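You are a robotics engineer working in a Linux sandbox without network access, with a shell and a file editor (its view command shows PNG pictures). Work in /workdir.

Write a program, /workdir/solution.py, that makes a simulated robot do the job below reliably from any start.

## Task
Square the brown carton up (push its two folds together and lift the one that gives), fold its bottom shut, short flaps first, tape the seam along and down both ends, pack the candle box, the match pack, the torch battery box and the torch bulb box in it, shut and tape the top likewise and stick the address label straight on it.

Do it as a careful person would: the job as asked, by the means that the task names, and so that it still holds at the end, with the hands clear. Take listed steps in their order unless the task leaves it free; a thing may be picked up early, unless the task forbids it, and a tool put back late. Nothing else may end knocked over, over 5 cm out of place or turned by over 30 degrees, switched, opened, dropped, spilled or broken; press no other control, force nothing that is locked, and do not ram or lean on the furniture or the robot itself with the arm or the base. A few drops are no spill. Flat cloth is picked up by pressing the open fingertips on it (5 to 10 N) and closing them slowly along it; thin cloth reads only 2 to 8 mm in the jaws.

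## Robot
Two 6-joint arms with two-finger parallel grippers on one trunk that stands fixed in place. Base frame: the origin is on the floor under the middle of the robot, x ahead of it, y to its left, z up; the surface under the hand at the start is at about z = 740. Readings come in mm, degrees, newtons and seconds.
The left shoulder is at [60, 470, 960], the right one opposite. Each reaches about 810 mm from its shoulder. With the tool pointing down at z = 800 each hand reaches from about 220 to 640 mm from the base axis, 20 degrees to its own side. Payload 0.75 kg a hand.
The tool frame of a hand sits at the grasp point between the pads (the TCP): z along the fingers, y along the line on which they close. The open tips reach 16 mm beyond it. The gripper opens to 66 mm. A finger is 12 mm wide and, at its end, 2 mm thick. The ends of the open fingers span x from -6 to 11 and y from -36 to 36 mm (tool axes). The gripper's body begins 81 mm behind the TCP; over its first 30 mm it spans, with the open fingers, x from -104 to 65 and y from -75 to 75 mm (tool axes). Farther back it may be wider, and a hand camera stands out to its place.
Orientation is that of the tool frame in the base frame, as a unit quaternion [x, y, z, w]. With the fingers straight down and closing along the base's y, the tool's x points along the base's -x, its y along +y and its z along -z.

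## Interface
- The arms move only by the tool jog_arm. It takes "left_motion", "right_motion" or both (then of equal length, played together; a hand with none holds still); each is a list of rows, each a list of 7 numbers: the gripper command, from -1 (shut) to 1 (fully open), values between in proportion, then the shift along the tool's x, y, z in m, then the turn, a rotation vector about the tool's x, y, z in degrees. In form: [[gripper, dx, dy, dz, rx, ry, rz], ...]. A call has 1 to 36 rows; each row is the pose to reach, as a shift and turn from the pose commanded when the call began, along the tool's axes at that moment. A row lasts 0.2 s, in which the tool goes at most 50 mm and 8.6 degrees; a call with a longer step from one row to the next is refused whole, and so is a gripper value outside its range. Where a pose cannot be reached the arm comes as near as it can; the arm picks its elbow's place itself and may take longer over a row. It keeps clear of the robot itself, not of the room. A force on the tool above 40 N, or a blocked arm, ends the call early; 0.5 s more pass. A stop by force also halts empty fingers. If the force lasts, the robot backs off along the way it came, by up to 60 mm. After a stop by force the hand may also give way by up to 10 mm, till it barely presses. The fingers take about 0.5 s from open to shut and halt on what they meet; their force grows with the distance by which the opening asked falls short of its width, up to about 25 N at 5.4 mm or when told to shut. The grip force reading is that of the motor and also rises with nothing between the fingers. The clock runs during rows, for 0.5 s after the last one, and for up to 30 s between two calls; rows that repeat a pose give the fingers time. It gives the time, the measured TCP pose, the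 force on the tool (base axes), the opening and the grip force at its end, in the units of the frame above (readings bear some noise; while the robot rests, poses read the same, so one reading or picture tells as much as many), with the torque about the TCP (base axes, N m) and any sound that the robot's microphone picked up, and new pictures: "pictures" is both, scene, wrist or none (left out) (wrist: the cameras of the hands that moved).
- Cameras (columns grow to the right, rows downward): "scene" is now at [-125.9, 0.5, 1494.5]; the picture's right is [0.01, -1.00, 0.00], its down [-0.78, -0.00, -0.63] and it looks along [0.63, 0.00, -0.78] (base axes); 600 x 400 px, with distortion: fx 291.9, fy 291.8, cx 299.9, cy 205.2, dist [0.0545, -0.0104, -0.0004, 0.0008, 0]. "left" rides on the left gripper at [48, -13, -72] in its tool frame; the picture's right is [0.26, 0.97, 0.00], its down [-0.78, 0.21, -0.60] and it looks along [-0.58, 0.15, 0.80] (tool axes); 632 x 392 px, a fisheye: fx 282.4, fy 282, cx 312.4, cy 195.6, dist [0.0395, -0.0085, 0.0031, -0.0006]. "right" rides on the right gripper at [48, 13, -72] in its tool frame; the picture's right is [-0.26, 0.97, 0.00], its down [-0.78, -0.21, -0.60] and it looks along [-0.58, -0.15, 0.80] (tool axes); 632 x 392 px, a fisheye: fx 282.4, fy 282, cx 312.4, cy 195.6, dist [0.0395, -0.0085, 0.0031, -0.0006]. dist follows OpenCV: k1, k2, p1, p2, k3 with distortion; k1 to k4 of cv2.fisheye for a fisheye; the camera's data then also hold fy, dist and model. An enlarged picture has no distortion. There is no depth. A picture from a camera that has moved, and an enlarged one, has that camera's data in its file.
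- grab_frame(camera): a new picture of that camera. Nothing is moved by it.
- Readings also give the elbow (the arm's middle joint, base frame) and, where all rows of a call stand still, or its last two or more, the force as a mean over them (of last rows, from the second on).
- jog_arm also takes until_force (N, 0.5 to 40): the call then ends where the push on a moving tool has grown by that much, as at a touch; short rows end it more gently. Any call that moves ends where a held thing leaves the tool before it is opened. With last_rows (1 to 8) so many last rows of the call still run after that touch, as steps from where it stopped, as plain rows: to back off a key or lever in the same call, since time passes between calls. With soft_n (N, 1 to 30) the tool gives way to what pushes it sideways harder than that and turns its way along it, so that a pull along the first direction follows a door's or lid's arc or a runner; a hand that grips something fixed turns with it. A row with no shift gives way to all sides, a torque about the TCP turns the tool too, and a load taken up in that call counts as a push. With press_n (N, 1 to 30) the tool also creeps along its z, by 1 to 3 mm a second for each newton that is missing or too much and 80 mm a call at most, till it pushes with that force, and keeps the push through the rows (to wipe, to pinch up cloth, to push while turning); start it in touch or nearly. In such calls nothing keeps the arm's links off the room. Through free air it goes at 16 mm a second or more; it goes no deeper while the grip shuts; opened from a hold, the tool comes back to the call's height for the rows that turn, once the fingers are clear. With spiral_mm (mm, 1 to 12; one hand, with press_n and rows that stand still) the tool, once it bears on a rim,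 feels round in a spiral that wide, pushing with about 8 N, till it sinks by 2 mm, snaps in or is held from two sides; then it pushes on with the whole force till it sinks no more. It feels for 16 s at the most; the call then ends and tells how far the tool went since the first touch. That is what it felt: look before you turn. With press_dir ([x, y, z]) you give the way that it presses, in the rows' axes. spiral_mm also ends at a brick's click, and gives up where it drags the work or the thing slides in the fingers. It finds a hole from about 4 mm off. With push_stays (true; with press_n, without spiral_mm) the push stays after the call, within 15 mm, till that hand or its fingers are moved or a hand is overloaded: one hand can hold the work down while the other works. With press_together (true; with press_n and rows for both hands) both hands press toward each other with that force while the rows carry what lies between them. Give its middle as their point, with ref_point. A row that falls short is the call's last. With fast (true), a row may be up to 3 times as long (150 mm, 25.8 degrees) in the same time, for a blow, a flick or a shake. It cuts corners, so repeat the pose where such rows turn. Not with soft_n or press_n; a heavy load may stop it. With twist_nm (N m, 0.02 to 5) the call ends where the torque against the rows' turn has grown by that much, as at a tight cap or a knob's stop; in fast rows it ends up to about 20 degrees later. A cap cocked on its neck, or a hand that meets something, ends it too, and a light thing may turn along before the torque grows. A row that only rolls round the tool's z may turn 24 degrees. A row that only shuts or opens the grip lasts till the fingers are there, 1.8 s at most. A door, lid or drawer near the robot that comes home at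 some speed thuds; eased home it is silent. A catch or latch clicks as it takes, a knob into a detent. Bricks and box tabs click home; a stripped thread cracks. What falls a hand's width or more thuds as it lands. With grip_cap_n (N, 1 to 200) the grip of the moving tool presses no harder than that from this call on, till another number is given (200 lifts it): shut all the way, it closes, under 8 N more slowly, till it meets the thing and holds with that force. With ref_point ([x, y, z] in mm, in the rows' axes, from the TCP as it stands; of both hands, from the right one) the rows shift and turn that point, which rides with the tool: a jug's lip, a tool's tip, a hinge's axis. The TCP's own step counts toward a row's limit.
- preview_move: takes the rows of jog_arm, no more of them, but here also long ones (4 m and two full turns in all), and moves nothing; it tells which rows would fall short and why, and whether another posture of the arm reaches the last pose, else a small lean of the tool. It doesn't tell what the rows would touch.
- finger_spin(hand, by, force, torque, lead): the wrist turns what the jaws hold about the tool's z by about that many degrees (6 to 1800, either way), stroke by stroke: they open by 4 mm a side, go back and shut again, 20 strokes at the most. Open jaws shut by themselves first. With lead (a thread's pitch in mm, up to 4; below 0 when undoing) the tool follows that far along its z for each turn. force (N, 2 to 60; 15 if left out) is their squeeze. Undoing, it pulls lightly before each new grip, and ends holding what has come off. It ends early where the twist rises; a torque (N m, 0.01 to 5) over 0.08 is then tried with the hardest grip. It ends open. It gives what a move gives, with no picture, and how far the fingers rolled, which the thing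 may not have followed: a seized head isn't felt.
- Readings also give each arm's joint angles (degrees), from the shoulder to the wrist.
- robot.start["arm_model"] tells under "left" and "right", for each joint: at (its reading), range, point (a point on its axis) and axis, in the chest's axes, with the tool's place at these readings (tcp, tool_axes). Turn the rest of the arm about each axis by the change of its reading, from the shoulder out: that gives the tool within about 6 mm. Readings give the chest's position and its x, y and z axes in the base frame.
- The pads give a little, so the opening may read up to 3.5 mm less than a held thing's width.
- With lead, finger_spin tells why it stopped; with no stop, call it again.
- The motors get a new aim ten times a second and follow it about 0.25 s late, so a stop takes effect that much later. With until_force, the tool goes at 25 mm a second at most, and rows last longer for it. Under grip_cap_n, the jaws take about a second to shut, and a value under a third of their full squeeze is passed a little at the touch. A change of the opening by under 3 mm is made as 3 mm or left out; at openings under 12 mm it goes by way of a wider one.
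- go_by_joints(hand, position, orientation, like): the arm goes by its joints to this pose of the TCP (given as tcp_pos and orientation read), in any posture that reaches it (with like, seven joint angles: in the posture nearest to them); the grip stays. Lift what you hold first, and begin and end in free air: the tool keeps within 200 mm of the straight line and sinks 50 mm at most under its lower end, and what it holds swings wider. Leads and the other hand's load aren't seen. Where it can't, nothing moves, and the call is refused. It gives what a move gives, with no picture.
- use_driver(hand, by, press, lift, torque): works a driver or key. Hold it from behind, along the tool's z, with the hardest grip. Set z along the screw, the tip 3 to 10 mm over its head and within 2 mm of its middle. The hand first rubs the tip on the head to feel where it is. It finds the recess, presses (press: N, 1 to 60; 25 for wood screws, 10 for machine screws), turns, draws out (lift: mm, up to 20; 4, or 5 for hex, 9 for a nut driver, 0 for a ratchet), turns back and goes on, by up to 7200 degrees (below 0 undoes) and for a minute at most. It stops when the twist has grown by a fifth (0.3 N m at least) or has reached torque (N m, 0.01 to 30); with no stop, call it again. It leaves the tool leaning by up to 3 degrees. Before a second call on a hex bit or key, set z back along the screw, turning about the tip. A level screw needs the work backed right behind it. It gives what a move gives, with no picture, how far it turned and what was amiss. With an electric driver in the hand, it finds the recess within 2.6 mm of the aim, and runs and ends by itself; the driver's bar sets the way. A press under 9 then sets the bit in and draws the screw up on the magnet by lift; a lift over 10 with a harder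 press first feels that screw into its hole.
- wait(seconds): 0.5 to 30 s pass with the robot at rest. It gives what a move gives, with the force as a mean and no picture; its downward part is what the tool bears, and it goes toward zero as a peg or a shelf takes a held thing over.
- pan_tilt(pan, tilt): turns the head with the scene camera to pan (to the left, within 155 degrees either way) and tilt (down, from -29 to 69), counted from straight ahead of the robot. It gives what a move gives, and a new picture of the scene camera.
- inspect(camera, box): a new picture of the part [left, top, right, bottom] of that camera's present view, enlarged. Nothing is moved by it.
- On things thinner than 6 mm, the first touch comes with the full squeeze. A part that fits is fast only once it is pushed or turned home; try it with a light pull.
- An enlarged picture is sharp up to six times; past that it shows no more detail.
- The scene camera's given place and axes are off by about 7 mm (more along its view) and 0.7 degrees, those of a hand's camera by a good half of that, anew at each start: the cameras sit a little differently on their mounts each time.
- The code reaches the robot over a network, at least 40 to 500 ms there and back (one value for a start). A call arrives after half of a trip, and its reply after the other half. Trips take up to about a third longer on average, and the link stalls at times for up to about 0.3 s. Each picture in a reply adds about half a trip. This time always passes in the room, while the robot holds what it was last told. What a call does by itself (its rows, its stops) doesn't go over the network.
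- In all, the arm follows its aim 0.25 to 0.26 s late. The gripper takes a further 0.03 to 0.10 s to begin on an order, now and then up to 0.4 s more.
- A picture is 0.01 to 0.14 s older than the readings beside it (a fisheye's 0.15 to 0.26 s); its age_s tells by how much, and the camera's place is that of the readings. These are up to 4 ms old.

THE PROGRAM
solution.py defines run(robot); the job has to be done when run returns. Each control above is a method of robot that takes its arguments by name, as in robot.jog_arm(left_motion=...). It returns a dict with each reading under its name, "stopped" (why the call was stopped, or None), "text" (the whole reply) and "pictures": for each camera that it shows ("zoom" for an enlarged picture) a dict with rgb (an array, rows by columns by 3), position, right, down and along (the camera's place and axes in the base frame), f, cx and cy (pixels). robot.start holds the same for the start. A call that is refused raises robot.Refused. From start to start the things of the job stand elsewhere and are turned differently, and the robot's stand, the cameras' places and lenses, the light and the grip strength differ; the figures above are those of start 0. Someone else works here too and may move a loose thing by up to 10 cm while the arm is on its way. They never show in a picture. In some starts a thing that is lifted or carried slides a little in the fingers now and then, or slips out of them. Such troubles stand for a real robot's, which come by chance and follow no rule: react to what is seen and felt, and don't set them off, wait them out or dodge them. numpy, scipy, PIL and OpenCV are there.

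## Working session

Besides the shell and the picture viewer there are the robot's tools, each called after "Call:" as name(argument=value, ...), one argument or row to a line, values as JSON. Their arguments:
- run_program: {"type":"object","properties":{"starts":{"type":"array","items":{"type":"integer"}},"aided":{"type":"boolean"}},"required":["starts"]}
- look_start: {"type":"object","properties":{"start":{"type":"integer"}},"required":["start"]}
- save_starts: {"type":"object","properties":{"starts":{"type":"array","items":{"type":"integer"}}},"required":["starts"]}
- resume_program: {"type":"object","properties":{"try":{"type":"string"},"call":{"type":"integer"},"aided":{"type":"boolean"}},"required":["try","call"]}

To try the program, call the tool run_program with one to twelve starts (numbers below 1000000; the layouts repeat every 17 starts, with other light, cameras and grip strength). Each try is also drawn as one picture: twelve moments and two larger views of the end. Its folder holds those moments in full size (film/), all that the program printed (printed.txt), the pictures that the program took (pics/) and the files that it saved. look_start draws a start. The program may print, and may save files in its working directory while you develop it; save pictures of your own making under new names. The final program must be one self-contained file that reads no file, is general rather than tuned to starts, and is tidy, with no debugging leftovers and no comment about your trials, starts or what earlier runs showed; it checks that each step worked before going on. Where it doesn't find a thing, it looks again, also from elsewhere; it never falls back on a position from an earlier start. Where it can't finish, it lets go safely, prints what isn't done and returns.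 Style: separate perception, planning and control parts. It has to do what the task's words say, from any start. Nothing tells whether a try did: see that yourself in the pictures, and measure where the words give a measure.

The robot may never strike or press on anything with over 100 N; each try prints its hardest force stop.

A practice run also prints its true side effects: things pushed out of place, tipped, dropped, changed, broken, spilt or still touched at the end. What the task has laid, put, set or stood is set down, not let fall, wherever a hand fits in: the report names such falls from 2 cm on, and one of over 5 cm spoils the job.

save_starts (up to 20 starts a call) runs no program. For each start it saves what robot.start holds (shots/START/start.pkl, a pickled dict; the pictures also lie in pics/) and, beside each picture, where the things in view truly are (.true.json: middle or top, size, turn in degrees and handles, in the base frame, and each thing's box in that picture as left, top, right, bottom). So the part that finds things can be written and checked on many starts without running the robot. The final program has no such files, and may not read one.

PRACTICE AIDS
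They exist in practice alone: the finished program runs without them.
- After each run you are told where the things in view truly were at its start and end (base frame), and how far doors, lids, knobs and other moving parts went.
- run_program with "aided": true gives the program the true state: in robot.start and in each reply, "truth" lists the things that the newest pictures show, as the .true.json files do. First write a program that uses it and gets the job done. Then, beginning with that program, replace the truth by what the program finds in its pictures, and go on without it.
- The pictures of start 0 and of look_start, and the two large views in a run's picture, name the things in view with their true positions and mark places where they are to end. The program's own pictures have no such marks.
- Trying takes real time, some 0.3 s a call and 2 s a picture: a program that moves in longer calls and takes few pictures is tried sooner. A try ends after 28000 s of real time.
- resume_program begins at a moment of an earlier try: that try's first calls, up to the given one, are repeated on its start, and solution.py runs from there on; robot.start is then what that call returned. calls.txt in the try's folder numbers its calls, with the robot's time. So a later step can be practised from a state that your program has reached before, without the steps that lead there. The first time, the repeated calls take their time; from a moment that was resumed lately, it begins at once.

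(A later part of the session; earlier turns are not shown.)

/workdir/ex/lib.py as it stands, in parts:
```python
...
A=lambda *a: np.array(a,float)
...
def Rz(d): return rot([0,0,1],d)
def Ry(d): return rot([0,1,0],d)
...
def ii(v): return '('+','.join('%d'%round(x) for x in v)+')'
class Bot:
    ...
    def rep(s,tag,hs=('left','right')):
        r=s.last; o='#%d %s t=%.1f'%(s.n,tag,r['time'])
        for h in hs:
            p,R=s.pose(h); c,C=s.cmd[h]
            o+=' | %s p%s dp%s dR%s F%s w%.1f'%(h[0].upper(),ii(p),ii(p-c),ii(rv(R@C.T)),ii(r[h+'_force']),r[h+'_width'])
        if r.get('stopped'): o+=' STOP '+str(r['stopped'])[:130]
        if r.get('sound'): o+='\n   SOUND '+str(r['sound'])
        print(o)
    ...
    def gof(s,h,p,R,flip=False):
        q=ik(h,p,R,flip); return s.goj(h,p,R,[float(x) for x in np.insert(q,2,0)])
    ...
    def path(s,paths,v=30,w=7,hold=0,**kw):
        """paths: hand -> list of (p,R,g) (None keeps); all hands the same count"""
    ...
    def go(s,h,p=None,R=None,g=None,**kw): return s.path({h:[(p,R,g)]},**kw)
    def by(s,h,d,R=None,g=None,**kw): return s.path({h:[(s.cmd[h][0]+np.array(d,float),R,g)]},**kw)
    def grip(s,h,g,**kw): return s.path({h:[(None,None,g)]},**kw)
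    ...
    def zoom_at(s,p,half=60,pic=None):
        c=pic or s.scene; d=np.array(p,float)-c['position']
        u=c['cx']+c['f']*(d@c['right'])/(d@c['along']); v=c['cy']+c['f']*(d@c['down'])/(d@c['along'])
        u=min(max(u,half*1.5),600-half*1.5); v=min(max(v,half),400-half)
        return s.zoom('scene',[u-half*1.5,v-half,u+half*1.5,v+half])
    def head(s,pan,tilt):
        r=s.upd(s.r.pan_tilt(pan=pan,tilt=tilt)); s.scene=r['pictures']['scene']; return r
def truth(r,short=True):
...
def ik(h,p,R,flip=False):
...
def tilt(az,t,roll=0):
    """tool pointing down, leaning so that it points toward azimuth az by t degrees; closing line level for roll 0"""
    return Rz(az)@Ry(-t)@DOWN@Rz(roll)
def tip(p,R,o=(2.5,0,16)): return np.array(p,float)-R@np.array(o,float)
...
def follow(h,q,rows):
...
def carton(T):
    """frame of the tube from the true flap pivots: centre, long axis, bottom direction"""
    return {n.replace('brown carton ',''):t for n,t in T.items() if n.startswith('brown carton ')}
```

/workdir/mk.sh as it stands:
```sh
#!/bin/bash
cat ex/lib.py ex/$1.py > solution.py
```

Call:
resume_program(
  try="022_start7",
  call=45,
  aided=true,
)

```text
start 7: the program ran to its end; ended at 208 s after 18 calls; force stops 0; side effects: none; picture: runs/024_start7/film.png
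truly, at the start (base frame, mm): brown carton middle [330.0, -265.0, 742.0], turned -90.0 degrees; candle box middle [289.0, 45.0, 758.0], turned -2.0 degrees; brown carton inside top [285.0, -265.0, 823.0], turned -90.0 degrees; match pack middle [525.0, -58.0, 755.0], turned 92.0 degrees; torch battery box middle [397.0, 58.0, 755.0], turned -83.0 degrees; torch bulb box middle [463.0, 220.0, 757.0], turned -5.0 degrees; address label middle [541.0, 89.0, 815.0], turned -95.0 degrees; brown carton left wall middle [330.0, -230.0, 748.0], turned to 2.0 degrees (shut 90.0, open 0.0); brown carton left top flap middle [417.0, -231.0, 748.0], turned to 0.0 degrees (shut 90.0, open 0.0); brown carton left bottom flap middle [243.0, -230.0, 748.0], turned to 0.0 degrees (shut 90.0, open 0.0); brown carton front top flap middle [421.0, -266.0, 742.0], turned to 0.0 degrees (shut 90.0, open 0.0); brown carton front bottom flap middle [238.0, -265.0, 742.0], turned to 0.0 degrees (shut 90.0, open 0.0); label feeder middle [566.0, 87.0, 777.0], turned -95.0 degrees; brown carton back wall middle [328.0, -425.0, 751.0], turned to 178.0 degrees (shut 90.0, open 0.0); brown carton back top flap middle [420.0, -426.0, 751.0], turned to 0.0 degrees (shut 90.0, open 0.0); brown carton back bottom flap middle [237.0, -425.0, 751.0], turned to 0.0 degrees (shut 90.0, open 0.0)
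truly, at the end (base frame, mm): brown carton middle [331.0, -126.0, 742.0], turned -80.0 degrees; candle box middle [286.0, 56.0, 758.0], turned 0.0 degrees; brown carton inside top [288.0, -134.0, 823.0], turned -80.0 degrees; match pack middle [525.0, -58.0, 755.0], turned 92.0 degrees; torch battery box middle [397.0, 58.0, 755.0], turned -83.0 degrees; torch bulb box middle [463.0, 220.0, 757.0], turned -5.0 degrees; address label middle [541.0, 89.0, 815.0], turned -95.0 degrees; brown carton back wall middle [348.0, -221.0, 873.0], turned to 127.2 degrees (shut 90.0, open 0.0); brown carton back top flap middle [438.0, -205.0, 873.0], turned to 0.1 degrees (shut 90.0, open 0.0); brown carton left wall middle [320.0, -59.0, 809.0], turned to 52.8 degrees (shut 90.0, open 0.0); brown carton back bottom flap middle [258.0, -237.0, 873.0], turned to 0.4 degrees (shut 90.0, open 0.0); brown carton left top flap middle [406.0, -44.0, 808.0], turned to 1.2 degrees (shut 90.0, open 0.0); brown carton right top flap middle [446.0, -273.0, 806.0], turned to 0.0 degrees (shut 90.0, open 0.0); brown carton left bottom flap middle [234.0, -75.0, 808.0], turned to 0.7 degrees (shut 90.0, open 0.0); brown carton right bottom flap middle [274.0, -304.0, 806.0], turned to -0.0 degrees (shut 90.0, open 0.0); brown carton front top flap middle [421.0, -110.0, 742.0], turned to 0.3 degrees (shut 90.0, open 0.0)
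truly, parts that move: brown carton left wall turns from 90 (shut) to 0 (open) degrees: 2 at the start, 2 to 86.5 on the way, 52.8 at the end; brown carton left top flap turns from 90 (shut) to 0 (open) degrees: 0 at the start, 0 to 1.3 on the way, 1.2 at the end; brown carton left bottom flap turns from 90 (shut) to 0 (open) degrees: 0 at the start, 0 to 0.7 on the way, 0.7 at the end; brown carton front top flap turns from 90 (shut) to 0 (open) degrees: 0 at the start, 0 to 0.3 on the way, 0.3 at the end; brown carton front bottom flap turns from 90 (shut) to 0 (open) degrees: 0 at the start, 0 to 0.2 on the way, 0.2 at the end; brown carton back wall turns from 90 (shut) to 0 (open) degrees: 178 at the start, 93.5 to 178 on the way, 127.2 at the end; brown carton back top flap turns from 90 (shut) to 0 (open) degrees: 0 at the start, 0 to 0.1 on the way, 0.1 at the end; brown carton back bottom flap turns from 90 (shut) to 0 (open) degrees: 0 at the start, 0 to 0.4 on the way, 0.4 at the end
4) dR(0,1,-1) F(5,-10,-7) w0.0
: [5.15, -6.52, -7.85]
right_wrist_torque: [0.12, 0.04, 0.09]
right_width: 0.0
right_finger_force: 17.4
right_joint angles: [-18.8, 25.0, 0.0, 141.6, 64.7, 70.1, -75.7]
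right_elbow: [231.0, -527.9, 1207.1]
left joints allow a turn about the tool's z of: [120.0, -220.0]
right joints allow a turn about the tool's z of: [250.0, -100.0]
chest position: [0.1, -0.1, 959.8]
chest axes: [[1.0, 0.0, 0.0], [0.0, 1.0, 0.0], [0.0, 0.0, 1.0]]
head pan, tilt: [-25.1, 48.0]
stops so far: 1, the hardest at 41 N
   TRUTH carton [314, -227, 742] y-88 t0; bbf=0; bw=93; fbf=0; lbf=0; ltf=1; lw=86; rw=86
#9 turn20 t=191.6 | L p(304,-107,884) dp(-7,-19,-17) dR(3,1,0) F(1,1,-6) w0.0 | R p(318,-339,891) dp(-8,18,-3) dR(0,2,0) F(-1,-2,-8) w0.0
   TRUTH carton [315, -203, 790] y-87 t25; bbf=0; bw=126; fbf=0; lbf=0; ltf=1; lw=53; rw=53
#11 turn50 t=195.2 | L p(367,-115,960) dp(2,-31,14) dR(1,1,0) F(-8,9,1) w0.0 | R p(374,-288,942) dp(-1,29,5) dR(0,1,0) F(-5,1,-2) w0.0
   TRUTH carton [332, -126, 742] y-80 t0; bbf=0; btf=0; bw=108; ftf=0; lbf=0; ltf=1; lw=71
#13 turn90 t=199.1 | L p(371,-147,927) dp(4,-33,-3) dR(1,1,0) F(-6,9,3) w0.0 | R p(375,-254,928) dp(2,34,8) dR(0,0,0) F(0,0,3) w0.0
   TRUTH carton [332, -126, 742] y-80 t0; bbf=0; btf=0; bw=108; lbf=0; ltf=1; lw=71; rw=71
#15 turn90 t=201.2 | L p(368,-156,914) dp(-1,-9,-1) dR(1,1,0) F(-8,10,4) w0.0 | R p(372,-246,907) dp(0,8,2) dR(0,0,0) F(2,-1,4) w0.0
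   TRUTH carton [331, -126, 742] y-80 t0; bbf=0; btf=0; bw=116; ftf=0; lbf=0; ltf=1; lw=63
#17 off t=207.6 | L p(364,-71,1016) dp(0,-4,-18) dR(2,2,0) F(0,-2,-6) w0.0 | R p(374,-333,1017) dp(-1,3,-11) dR(0,2,0) F(0,2,-6) w0.0
   TRUTH carton [331, -126, 742] y-80 t0; bbf=0; btf=0; bw=127; ftf=0; lbf=0; ltf=1; lw=52
inside [288.0, -134.0, 823.0] None None
back wall [348.0, -221.0, 873.0] [368.0, -335.0, 871.0] [-0.98, -0.17, 0.0]
back top flap [438.0, -205.0, 873.0] [398.0, -213.0, 873.0] [-0.17, 0.98, 0.0]
left wall [320.0, -59.0, 809.0] [328.0, -108.0, 871.0] [-0.98, -0.17, 0.0]
back bottom flap [258.0, -237.0, 873.0] [298.0, -230.0, 873.0] [0.17, -0.98, 0.0]
left top flap [406.0, -44.0, 808.0] [366.0, -51.0, 809.0] [-0.11, 0.6, -0.8]
right top flap [446.0, -273.0, 806.0] [406.0, -280.0, 806.0] [0.11, -0.6, 0.8]
left bottom flap [234.0, -75.0, 808.0] [274.0, -67.0, 809.0] [0.11, -0.6, 0.8]
right bottom flap [274.0, -304.0, 806.0] [314.0, -297.0, 806.0] [-0.11, 0.6, -0.8]
front top flap [421.0, -110.0, 742.0] [381.0, -117.0, 742.0] [0.17, -0.98, 0.0]
```

```bash
cd /workdir; python3 mont.py last 3 0.8 $(ls runs/024*/pics | grep png | tail -6 | cut -c1-3 | sed 's/^0*//')
```

```text
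runs/024_start7 (1440, 632) 6
```

View /workdir/m.png

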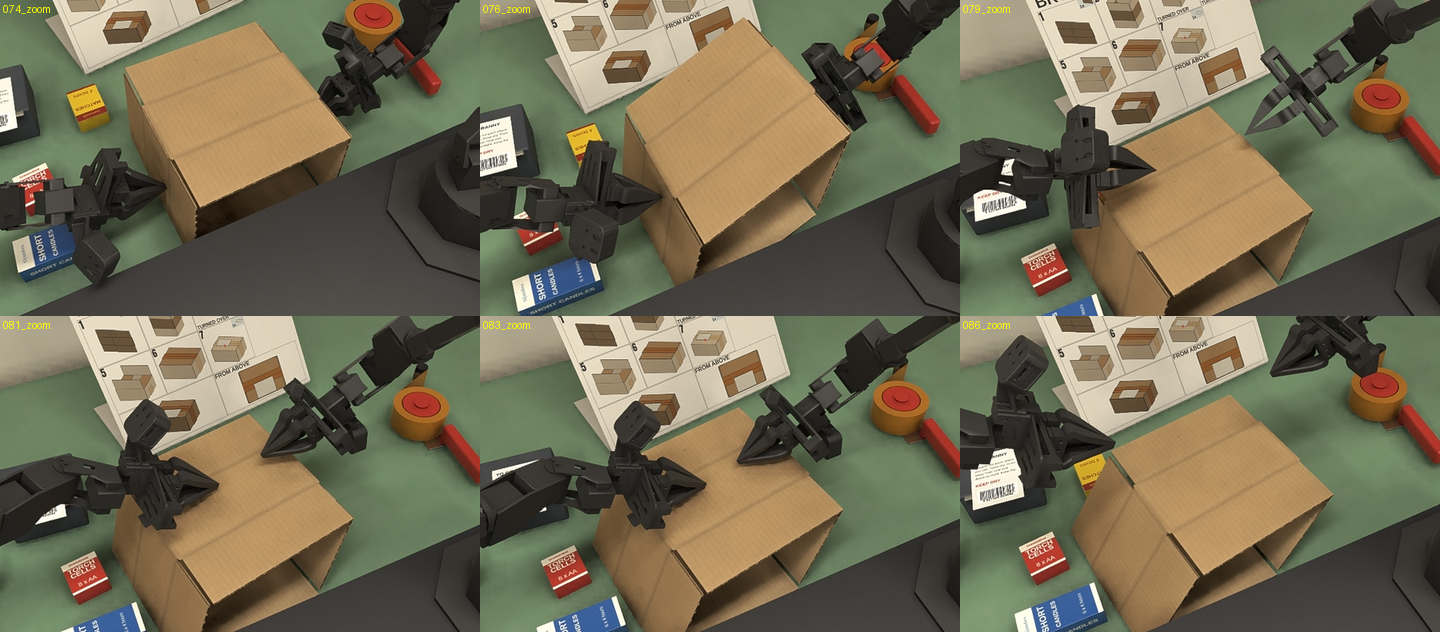

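```bash
cd /workdir; cat > t2.py <<'E'
exec(open('ex/lib.py').read())
def plan(c,yaw,c2,yaw2,psi,dip,roll):
    # carton frame: X along the tube toward the far side, Y left, Z up; origin at far bottom edge
    B0=Rz(yaw+90); Rg=Rz(psi)@tilt(0,90,roll); Rg=Ry(dip)@Rg
    pg=A(-262+28,0,165); out=[]
    E0=c+B0@A(131,0,0)
    for a in range(0,91,10):
        k=a/90; B=Rz(yaw+90)@Ry(a); E=E0+k*(c2+B0@A(-82,0,0)-E0)
        out.append((E+B@pg,B@Ry(-dip*k)@Rg))
    for k in np.linspace(0,1,6):
        Bz=Rz(yaw+90+(yaw2-yaw)*k); B=Bz@Ry(90)
        out.append((c2+Bz@A(-82,0,0)+B@pg,B@Ry(-dip)@Rg))
    return out
for c,yaw in ((A(314,-236,740),-88),(A(370,-160,740),-80)):
  for psi in (0,15,30,45):
    o=[]
    for dip in (20,30):
        for roll in (90,-90):
            w=plan(c,yaw,A(350,-180,740),-40,psi,dip,roll)
            for f in (0,1):
                q=ik('right',*w[0],f); m,k,qq=follow('right',q,w); o.append((int(m),k))
    print(psi,o)
E
python3 t2.py
```

```text
0 [(-99, 15), (-5, 9), (30, 0), (-99, 15), (-99, 15), (-5, 9), (31, 0), (-99, 15)]
15 [(-105, 15), (-20, 13), (20, 0), (-105, 15), (-105, 15), (-20, 13), (21, 0), (-105, 15)]
30 [(-111, 15), (-35, 11), (10, 0), (-111, 15), (-111, 15), (-35, 11), (11, 0), (-111, 15)]
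45 [(-142, 15), (-90, 9), (-142, 15), (3, 0), (-142, 15), (-90, 9), (-142, 15), (4, 0)]
0 [(-99, 15), (-5, 9), (37, 0), (-99, 15), (-99, 15), (-5, 9), (39, 0), (-99, 15)]
15 [(-105, 15), (-20, 13), (28, 0), (-105, 15), (-105, 15), (-20, 13), (29, 0), (-105, 15)]
30 [(-22, 3), (20, 0), (-22, 3), (20, 0), (-111, 15), (-35, 11), (22, 0), (-111, 15)]
45 [(0, 0), (-87, 9), (-87, 9), (8, 15), (6, 0), (-87, 9), (-87, 9), (8, 15)]
```

```bash
cd /workdir; cat >> ex/lib.py <<'E'
def tube(T):
    """middle of the walls, long axis e1, axis toward the bottom flaps, from the true flap pivots"""
    C=carton(T); P=lambda n:A(*C[n]['pivot'])
    for n,t in C.items():
        if 'pivot' in t and 'flap' in n: print('    ',''.join(w[0] for w in n.split()),ii(t['pivot']),t['axis'],t['now'])
E
cat > ex/e7.py <<'E'
def stand(b,hinge,yaw,c2,yaw2,look):
    h='right'; B0=Rz(yaw+90); dip=25; Rg=tilt(0,90,-90)
    hg=A(-211,0,165); E0=hinge-B0@hg
    def P(B,E,be,g=-1,d=A(0,0,0)): return E+B@(hg+Ry(be)@A(-50,0,0))+d,B@Ry(be)@Rg,g
    R=B0@Ry(dip)@Rg; p=hinge+B0@A(-50,0,8)
    b.gof(h,p+B0@A(-70,0,90),R); b.path({h:[(p+B0@A(-62,0,8),R,1),(p,R,1)]},v=10,hold=1); b.rep('at flap',[h]); look(hinge)
    b.path({h:[P(B0,E0,dip,-0.5),P(B0,E0,dip)]},v=5,hold=3); b.rep('pinch',[h]); look(hinge)
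    W=[]
    for a in range(10,91,10):
        k=a/90; W.append(P(B0@Ry(a),E0+k*(c2+B0@A(-82,0,0)-E0),dip*(1-k),d=Z*10))
    b.path({h:W[:4]},v=15,w=4); b.rep('40',[h]); look(c2+Z*120)
    b.path({h:W[4:]},v=15,w=4); b.rep('90',[h]); look(c2+Z*120)
    W=[]
    for k in np.linspace(0,1,6)[1:]:
        Bz=Rz(yaw+90+(yaw2-yaw)*k); W.append(P(Bz@Ry(90),c2+Bz@A(-82,0,0),0,d=Z*5))
    b.path({h:W},v=15,w=4); b.rep('yaw',[h]); look(c2+Z*120)
    b.grip(h,0,hold=2); b.by(h,Z*70); b.rep('off',[h])
def run(robot):
    b=Bot(robot)
    b.head(-25,48); look=lambda p: truth(b.zoom_at(p,80))
    b.go('right',b.cmd['right'][0]+Z*80+A(0,-30,0))
    stand(b,A(263,-242.5,905),-88,A(350,-180,740),-40,look)
    tube(look(A(350,-180,870)))
E
./mk.sh e7
```

```text
(no output)
```

Call:
resume_program(
  try="022_start7",
  call=45,
  aided=true,
)

```text
start 7: the program ran to its end; ended at 201 s after 16 calls; force stops 0; side effects: none; picture: runs/025_start7/film.png
truly, at the start (base frame, mm): brown carton middle [330.0, -265.0, 742.0], turned -90.0 degrees; candle box middle [289.0, 45.0, 758.0], turned -2.0 degrees; brown carton inside top [285.0, -265.0, 823.0], turned -90.0 degrees; match pack middle [525.0, -58.0, 755.0], turned 92.0 degrees; torch battery box middle [397.0, 58.0, 755.0], turned -83.0 degrees; torch bulb box middle [463.0, 220.0, 757.0], turned -5.0 degrees; address label middle [541.0, 89.0, 815.0], turned -95.0 degrees; brown carton left wall middle [330.0, -230.0, 748.0], turned to 2.0 degrees (shut 90.0, open 0.0); brown carton left top flap middle [417.0, -231.0, 748.0], turned to 0.0 degrees (shut 90.0, open 0.0); brown carton left bottom flap middle [243.0, -230.0, 748.0], turned to 0.0 degrees (shut 90.0, open 0.0); brown carton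 front top flap middle [421.0, -266.0, 742.0], turned to 0.0 degrees (shut 90.0, open 0.0); brown carton front bottom flap middle [238.0, -265.0, 742.0], turned to 0.0 degrees (shut 90.0, open 0.0); label feeder middle [566.0, 87.0, 777.0], turned -95.0 degrees; brown carton back wall middle [328.0, -425.0, 751.0], turned to 178.0 degrees (shut 90.0, open 0.0); brown carton back top flap middle [420.0, -426.0, 751.0], turned to 0.0 degrees (shut 90.0, open 0.0); brown carton back bottom flap middle [237.0, -425.0, 751.0], turned to 0.0 degrees (shut 90.0, open 0.0)
truly, at the end (base frame, mm): brown carton middle [294.0, -234.0, 871.0], turned -40.0 degrees; candle box middle [287.0, 50.0, 758.0], turned -1.0 degrees; brown carton inside top [346.0, -171.0, 916.0], turned -40.0 degrees; match pack middle [525.0, -58.0, 755.0], turned 92.0 degrees; torch battery box middle [397.0, 58.0, 755.0], turned -83.0 degrees; torch bulb box middle [463.0, 220.0, 757.0], turned -5.0 degrees; address label middle [541.0, 89.0, 815.0], turned -95.0 degrees; brown carton back bottom flap middle [421.0, -124.0, 963.0], turned to -6.2 degrees (shut 90.0, open 0.0); brown carton left bottom flap middle [267.0, -106.0, 959.0], turned to 0.7 degrees (shut 90.0, open 0.0); brown carton right bottom flap middle [446.0, -255.0, 959.0], turned to -0.0 degrees (shut 90.0, open 0.0); brown carton front bottom flap middle [289.0, -241.0, 962.0], turned to -12.5 degrees (shut 90.0, open 0.0); brown carton back wall middle [418.0, -127.0, 871.0], turned to 99.9 degrees (shut 90.0, open 0.0); brown carton left wall middle [266.0, -106.0, 871.0], turned to 80.1 degrees (shut 90.0, open 0.0); brown carton right wall middle [446.0, -255.0, 871.0], turned to 80.1 degrees (shut 90.0, open 0.0); brown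 carton left top flap middle [267.0, -106.0, 784.0], turned to 1.2 degrees (shut 90.0, open 0.0); brown carton back top flap middle [418.0, -127.0, 780.0], turned to 0.1 degrees (shut 90.0, open 0.0)
truly, parts that move: brown carton left wall turns from 90 (shut) to 0 (open) degrees: 2 at the start, 2 to 86.5 on the way, 80.1 at the end; brown carton left top flap turns from 90 (shut) to 0 (open) degrees: 0 at the start, 0 to 1.3 on the way, 1.2 at the end; brown carton left bottom flap turns from 90 (shut) to 0 (open) degrees: 0 at the start, 0 to 0.7 on the way, 0.7 at the end; brown carton front top flap turns from 90 (shut) to 0 (open) degrees: 0 at the start, 0 to 0 on the way, 0 at the end; brown carton front bottom flap turns from 90 (shut) to 0 (open) degrees: 0 at the start, -12.8 to 0.2 on the way, -12.5 at the end; brown carton back wall turns from 90 (shut) to 0 (open) degrees: 178 at the start, 93.5 to 178 on the way, 99.9 at the end; brown carton back top flap turns from 90 (shut) to 0 (open) degrees: 0 at the start, 0 to 0.1 on the way, 0.1 at the end; brown carton back bottom flap turns from 90 (shut) to 0 (open) degrees: 0 at the start, -13.3 to 0.2 on the way, -6.2 at the end
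#4 at flap t=179.8 | R p(212,-245,912) dp(-1,-1,-1) dR(0,0,0) F(-1,5,-1) w66.0
   TRUTH carton [314, -231, 742] y-88 t0; bbf=0; bw=93; fbf=0; lbf=0; ltf=1; lw=86; rw=86
#6 pinch t=183.0 | R p(218,-247,922) dp(0,-3,-4) dR(-1,0,0) F(0,3,-6) w3.5
   TRUTH carton [313, -229, 745] y-88 t3; bbf=-13; btf=0; bw=94; fbf=0; lbf=0; ltf=1; lw=85; rw=85
#8 40 t=187.1 | R p(294,-218,1046) dp(-3,-3,-6) dR(-1,0,0) F(-4,-6,-4) w2.6
   TRUTH carton [246, -215, 856] y-90 t47; bbf=-6; btf=0; bw=98; fbf=-12; lbf=0; ltf=1; lw=82; rw=82
#10 90 t=191.6 | R p(432,-179,1005) dp(-1,-2,-6) dR(-1,1,0) F(-9,-8,-4) w2.6
   TRUTH carton [276, -180, 879] y-88 t84; bbf=-6; btf=0; bw=97; fbf=-12; lbf=0; ltf=1; lw=82; rw=82
#12 yaw t=196.2 | R p(403,-119,998) dp(-1,-2,-8) dR(-1,1,-1) F(-4,-4,-2) w2.6
   TRUTH carton [290, -233, 877] y-40 t86; bbf=-6; btf=0; bw=99; fbf=-12; lbf=0; lw=80; rw=80
#15 off t=200.4 | R p(403,-118,1069) dp(-1,-1,-7) dR(-1,1,0) F(-12,-12,-7) w32.6
   TRUTH carton [294, -234, 871] y-40 t90; bbf=-6; btf=0; bw=99; fbf=-12; lbf=0; ltf=1; lw=80; rw=80
     bbf (418,-127,922) [0.77, -0.64, 0.0] -6.2
     lbf (266,-106,918) [0.76, 0.65, 0.0] 0.7
     rbf (446,-255,918) [-0.76, -0.65, 0.0] -0.0
     fbf (294,-234,922) [-0.77, 0.64, 0.0] -12.5
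     ltf (266,-106,825) [-0.76, -0.65, 0.0] 1.2
     btf (418,-127,821) [-0.77, 0.64, 0.0] 0.1
```

```bash
cd /workdir; python3 mont.py last 3 0.8 $(ls runs/025*/pics | grep png | tail -6 | cut -c1-3 | sed 's/^0*//')
```

```text
runs/025_start7 (1440, 632) 6
```

View /workdir/m.png

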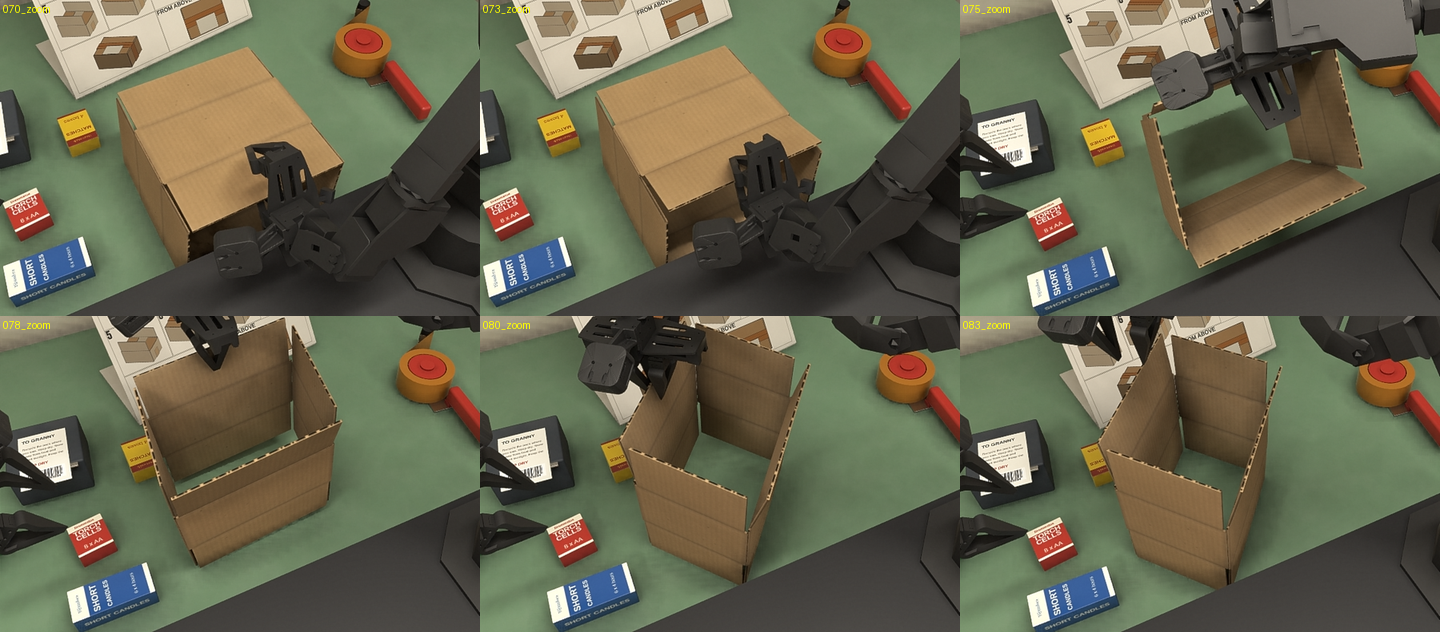

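```bash
cd /workdir; tail -1 runs/025_start7/calls.txt
cat >> ex/lib.py <<'E'
def best(b,h,opts):
    """opts: list of waypoint lists; goes by joints to the start of the one with most margin"""
    sc=[]
    for i,w in enumerate(opts):
        for f in (False,True):
            q=ik(h,*w[0][:2],f)
            if q is not None: sc.append((min(follow(h,q,w)[0],15)-abs(q-b.q(h))[3:].max()/100,i,f))
    m,i,f=max(sc); print('best',h,round(m),i,f); b.gof(h,*opts[i][0][:2],f); return opts[i]
E
cat > ex/e8.py <<'E'
def run(robot):
    b=Bot(robot); m=A(356,-180,918); yaw=-40; e1=Rz(yaw)[:,0]; e2=Rz(yaw)[:,1]
    b.head(-22,48); look=lambda p=m: truth(b.zoom_at(p,62))
    sg={'left':-1,'right':1}; H=('left','right')
    def arc(hinge,out,th,r,off):
        t=np.radians(th); return hinge+r*(Z*np.cos(t)-out*np.sin(t))+off*(out*np.cos(t)+Z*np.sin(t))
    W={}
    for h in H:
        out=e1*sg[h]; hinge=m+out*113+e2*sg[h]*1; opts=[]
        for roll in (0,180):
            R=tilt(yaw if h=='left' else yaw+180,35,roll); up=Z*(6 if h=='left' else 2)
            pts=[arc(hinge,out,0,130,40),arc(hinge,out,0,62,25)]+[arc(hinge,out,t,62-t/12,6) for t in (0,15,30,45,60,75,90,105,120,130)]
            opts.append([(tip(p+up,R),R,-1) for p in pts])
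        W[h]=best(b,h,opts)
    b.path({h:W[h][1:6] for h in H},v=8); b.rep('45'); look()
    b.path({h:W[h][6:9] for h in H},v=8); b.rep('90'); look()
    b.path({h:W[h][9:] for h in H},v=8,hold=2); b.rep('130'); look()
    b.path({h:[W[h][8],(W[h][8][0]+Z*50+e1*sg[h]*30,None,None),(W[h][0][0]+Z*30,None,None)] for h in H},v=15); b.rep('off'); tube(look())
E
./mk.sh e8
```

```text
61 200.7 s inspect
```

Call:
resume_program(
  try="025_start7",
  call=61,
  aided=true,
)

```text
start 7: the program ran to its end; ended at 222 s after 11 calls; force stops 1, the hardest at 40 N; side effects: none; picture: runs/026_start7/film.png
truly, at the start (base frame, mm): brown carton middle [330.0, -265.0, 742.0], turned -90.0 degrees; candle box middle [289.0, 45.0, 758.0], turned -2.0 degrees; brown carton inside top [285.0, -265.0, 823.0], turned -90.0 degrees; match pack middle [525.0, -58.0, 755.0], turned 92.0 degrees; torch battery box middle [397.0, 58.0, 755.0], turned -83.0 degrees; torch bulb box middle [463.0, 220.0, 757.0], turned -5.0 degrees; address label middle [541.0, 89.0, 815.0], turned -95.0 degrees; brown carton left wall middle [330.0, -230.0, 748.0], turned to 2.0 degrees (shut 90.0, open 0.0); brown carton left top flap middle [417.0, -231.0, 748.0], turned to 0.0 degrees (shut 90.0, open 0.0); brown carton left bottom flap middle [243.0, -230.0, 748.0], turned to 0.0 degrees (shut 90.0, open 0.0); brown carton front top flap middle [421.0, -266.0, 742.0], turned to 0.0 degrees (shut 90.0, open 0.0); brown carton front bottom flap middle [238.0, -265.0, 742.0], turned to 0.0 degrees (shut 90.0, open 0.0); label feeder middle [566.0, 87.0, 777.0], turned -95.0 degrees; brown carton back wall middle [328.0, -425.0, 751.0], turned to 178.0 degrees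 (shut 90.0, open 0.0); brown carton back top flap middle [420.0, -426.0, 751.0], turned to 0.0 degrees (shut 90.0, open 0.0); brown carton back bottom flap middle [237.0, -425.0, 751.0], turned to 0.0 degrees (shut 90.0, open 0.0)
truly, at the end (base frame, mm): brown carton middle [345.0, -281.0, 871.0], turned 14.0 degrees; candle box middle [287.0, 50.0, 758.0], turned -1.0 degrees; brown carton inside top [326.0, -202.0, 916.0], turned 14.0 degrees; match pack middle [525.0, -57.0, 755.0], turned 91.0 degrees; torch battery box middle [397.0, 58.0, 755.0], turned -83.0 degrees; torch bulb box middle [463.0, 220.0, 757.0], turned -5.0 degrees; address label middle [541.0, 89.0, 815.0], turned -95.0 degrees; brown carton right bottom flap middle [482.0, -176.0, 959.0], turned to 1.2 degrees (shut 90.0, open 0.0); brown carton front bottom flap middle [347.0, -289.0, 962.0], turned to -10.8 degrees (shut 90.0, open 0.0); brown carton left bottom flap middle [257.0, -231.0, 959.0], turned to 1.4 degrees (shut 90.0, open 0.0); brown carton back bottom flap middle [392.0, -120.0, 962.0], turned to -7.8 degrees (shut 90.0, open 0.0); brown carton right wall middle [483.0, -176.0, 871.0], turned to 58.4 degrees (shut 90.0, open 0.0); brown carton left wall middle [256.0, -230.0, 871.0], turned to 58.4 degrees (shut 90.0, open 0.0); brown carton back wall middle [393.0, -125.0, 871.0], turned to 121.6 degrees (shut 90.0, open 0.0); brown carton right top flap middle [483.0, -176.0, 784.0], turned to 0.0 degrees (shut 90.0, open 0.0); brown carton left top flap middle [256.0, -231.0, 784.0], turned to 0.9 degrees (shut 90.0, open 0.0)
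truly, parts that move: brown carton left wall turns from 90 (shut) to 0 (open) degrees: 2 at the start, 2 to 86.5 on the way, 58.4 at the end; brown carton left top flap turns from 90 (shut) to 0 (open) degrees: 0 at the start, 0 to 1.3 on the way, 0.9 at the end; brown carton left bottom flap turns from 90 (shut) to 0 (open) degrees: 0 at the start, 0 to 3.1 on the way, 1.4 at the end; brown carton front top flap turns from 90 (shut) to 0 (open) degrees: 0 at the start, 0 to 3.4 on the way, 3.4 at the end; brown carton front bottom flap turns from 90 (shut) to 0 (open) degrees: 0 at the start, -12.8 to 0.2 on the way, -10.8 at the end; brown carton back wall turns from 90 (shut) to 0 (open) degrees: 178 at the start, 93.5 to 178 on the way, 121.6 at the end; brown carton back top flap turns from 90 (shut) to 0 (open) degrees: 0 at the start, 0 to 0.1 on the way, 0.1 at the end; brown carton back bottom flap turns from 90 (shut) to 0 (open) degrees: 0 at the start, -13.3 to 0.2 on the way, -7.8 at the end
best left 14 1 False
best right 5 0 False
#4 45 t=211.8 | L p(284,-123,969) dp(-5,1,-12) dR(1,0,0) F(-5,17,-2) w0.0 | R p(422,-237,966) dp(1,-5,-14) dR(-1,2,0) F(15,4,0) w0.0
   TRUTH carton [296, -242, 871] y4 t90; bbf=-6; bw=140; fbf=-12; lbf=3; ltf=0; lw=39; rbf=2; rw=39
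#6 90 t=214.5 | L p(296,-138,944) dp(-6,-3,2) dR(0,0,0) F(-2,-2,8) w0.0 | R p(411,-228,936) dp(4,-6,-4) dR(0,0,-1) F(14,2,6) w0.0
   TRUTH carton [289, -238, 871] y8 t90; bbf=-7; bw=151; fbf=-12; lbf=2; ltf=0; lw=28; rbf=1; rw=28
#8 130 t=217.4 | L p(297,-135,932) dp(0,0,0) dR(0,0,0) F(-4,15,-1) w0.0 | R p(413,-224,933) dp(0,0,0) dR(0,0,0) F(1,0,-1) w0.3 STOP stopped in row 7 (right hand): the force on the tool passed its limit at 40 N (the readings are from after the stop); the commande
   TRUTH carton [290, -233, 872] y8 t90; bbf=-7; bw=151; fbf=-12; lbf=1; ltf=0; lw=28; rbf=1; rw=28
WARN margin right -2 13 14 [  12.7   40.5   28.2   35.6  128.4 -109. ]
SHORT ['right hand out of reach, approached as far as the arm can: row 14 (row 14: joint 5 at its end (1 is at the shoulder); short by 7.0 mm and 0.0 degrees)']
#10 off t=221.7 | L p(230,-77,1080) dp(0,0,0) dR(0,0,0) F(1,-1,-5) w0.0 | R p(473,-278,1094) dp(0,0,0) dR(0,0,0) F(-18,-3,-8) w0.0
   TRUTH carton [345, -281, 871] y14 t90; bbf=-7; bw=121; fbf=-10; lbf=1; ltf=0; lw=58; rbf=1; rw=58
     rbf (483,-176,918) [-0.3, -0.95, 0.0] 1.2
     fbf (345,-281,922) [-0.97, -0.24, 0.0] -10.8
     lbf (256,-230,918) [0.3, 0.95, 0.0] 1.4
     bbf (393,-125,922) [0.97, 0.24, 0.0] -7.8
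     rtf (483,-176,825) [0.3, 0.95, 0.0] 0.0
     ltf (256,-230,825) [-0.3, -0.95, 0.0] 0.9
```

```bash
cd /workdir; python3 mont.py last 4 0.7 $(ls runs/026*/pics | grep png | tail -4 | cut -c1-3 | sed 's/^0*//')
```

```text
runs/026_start7 (1680, 277) 4
```

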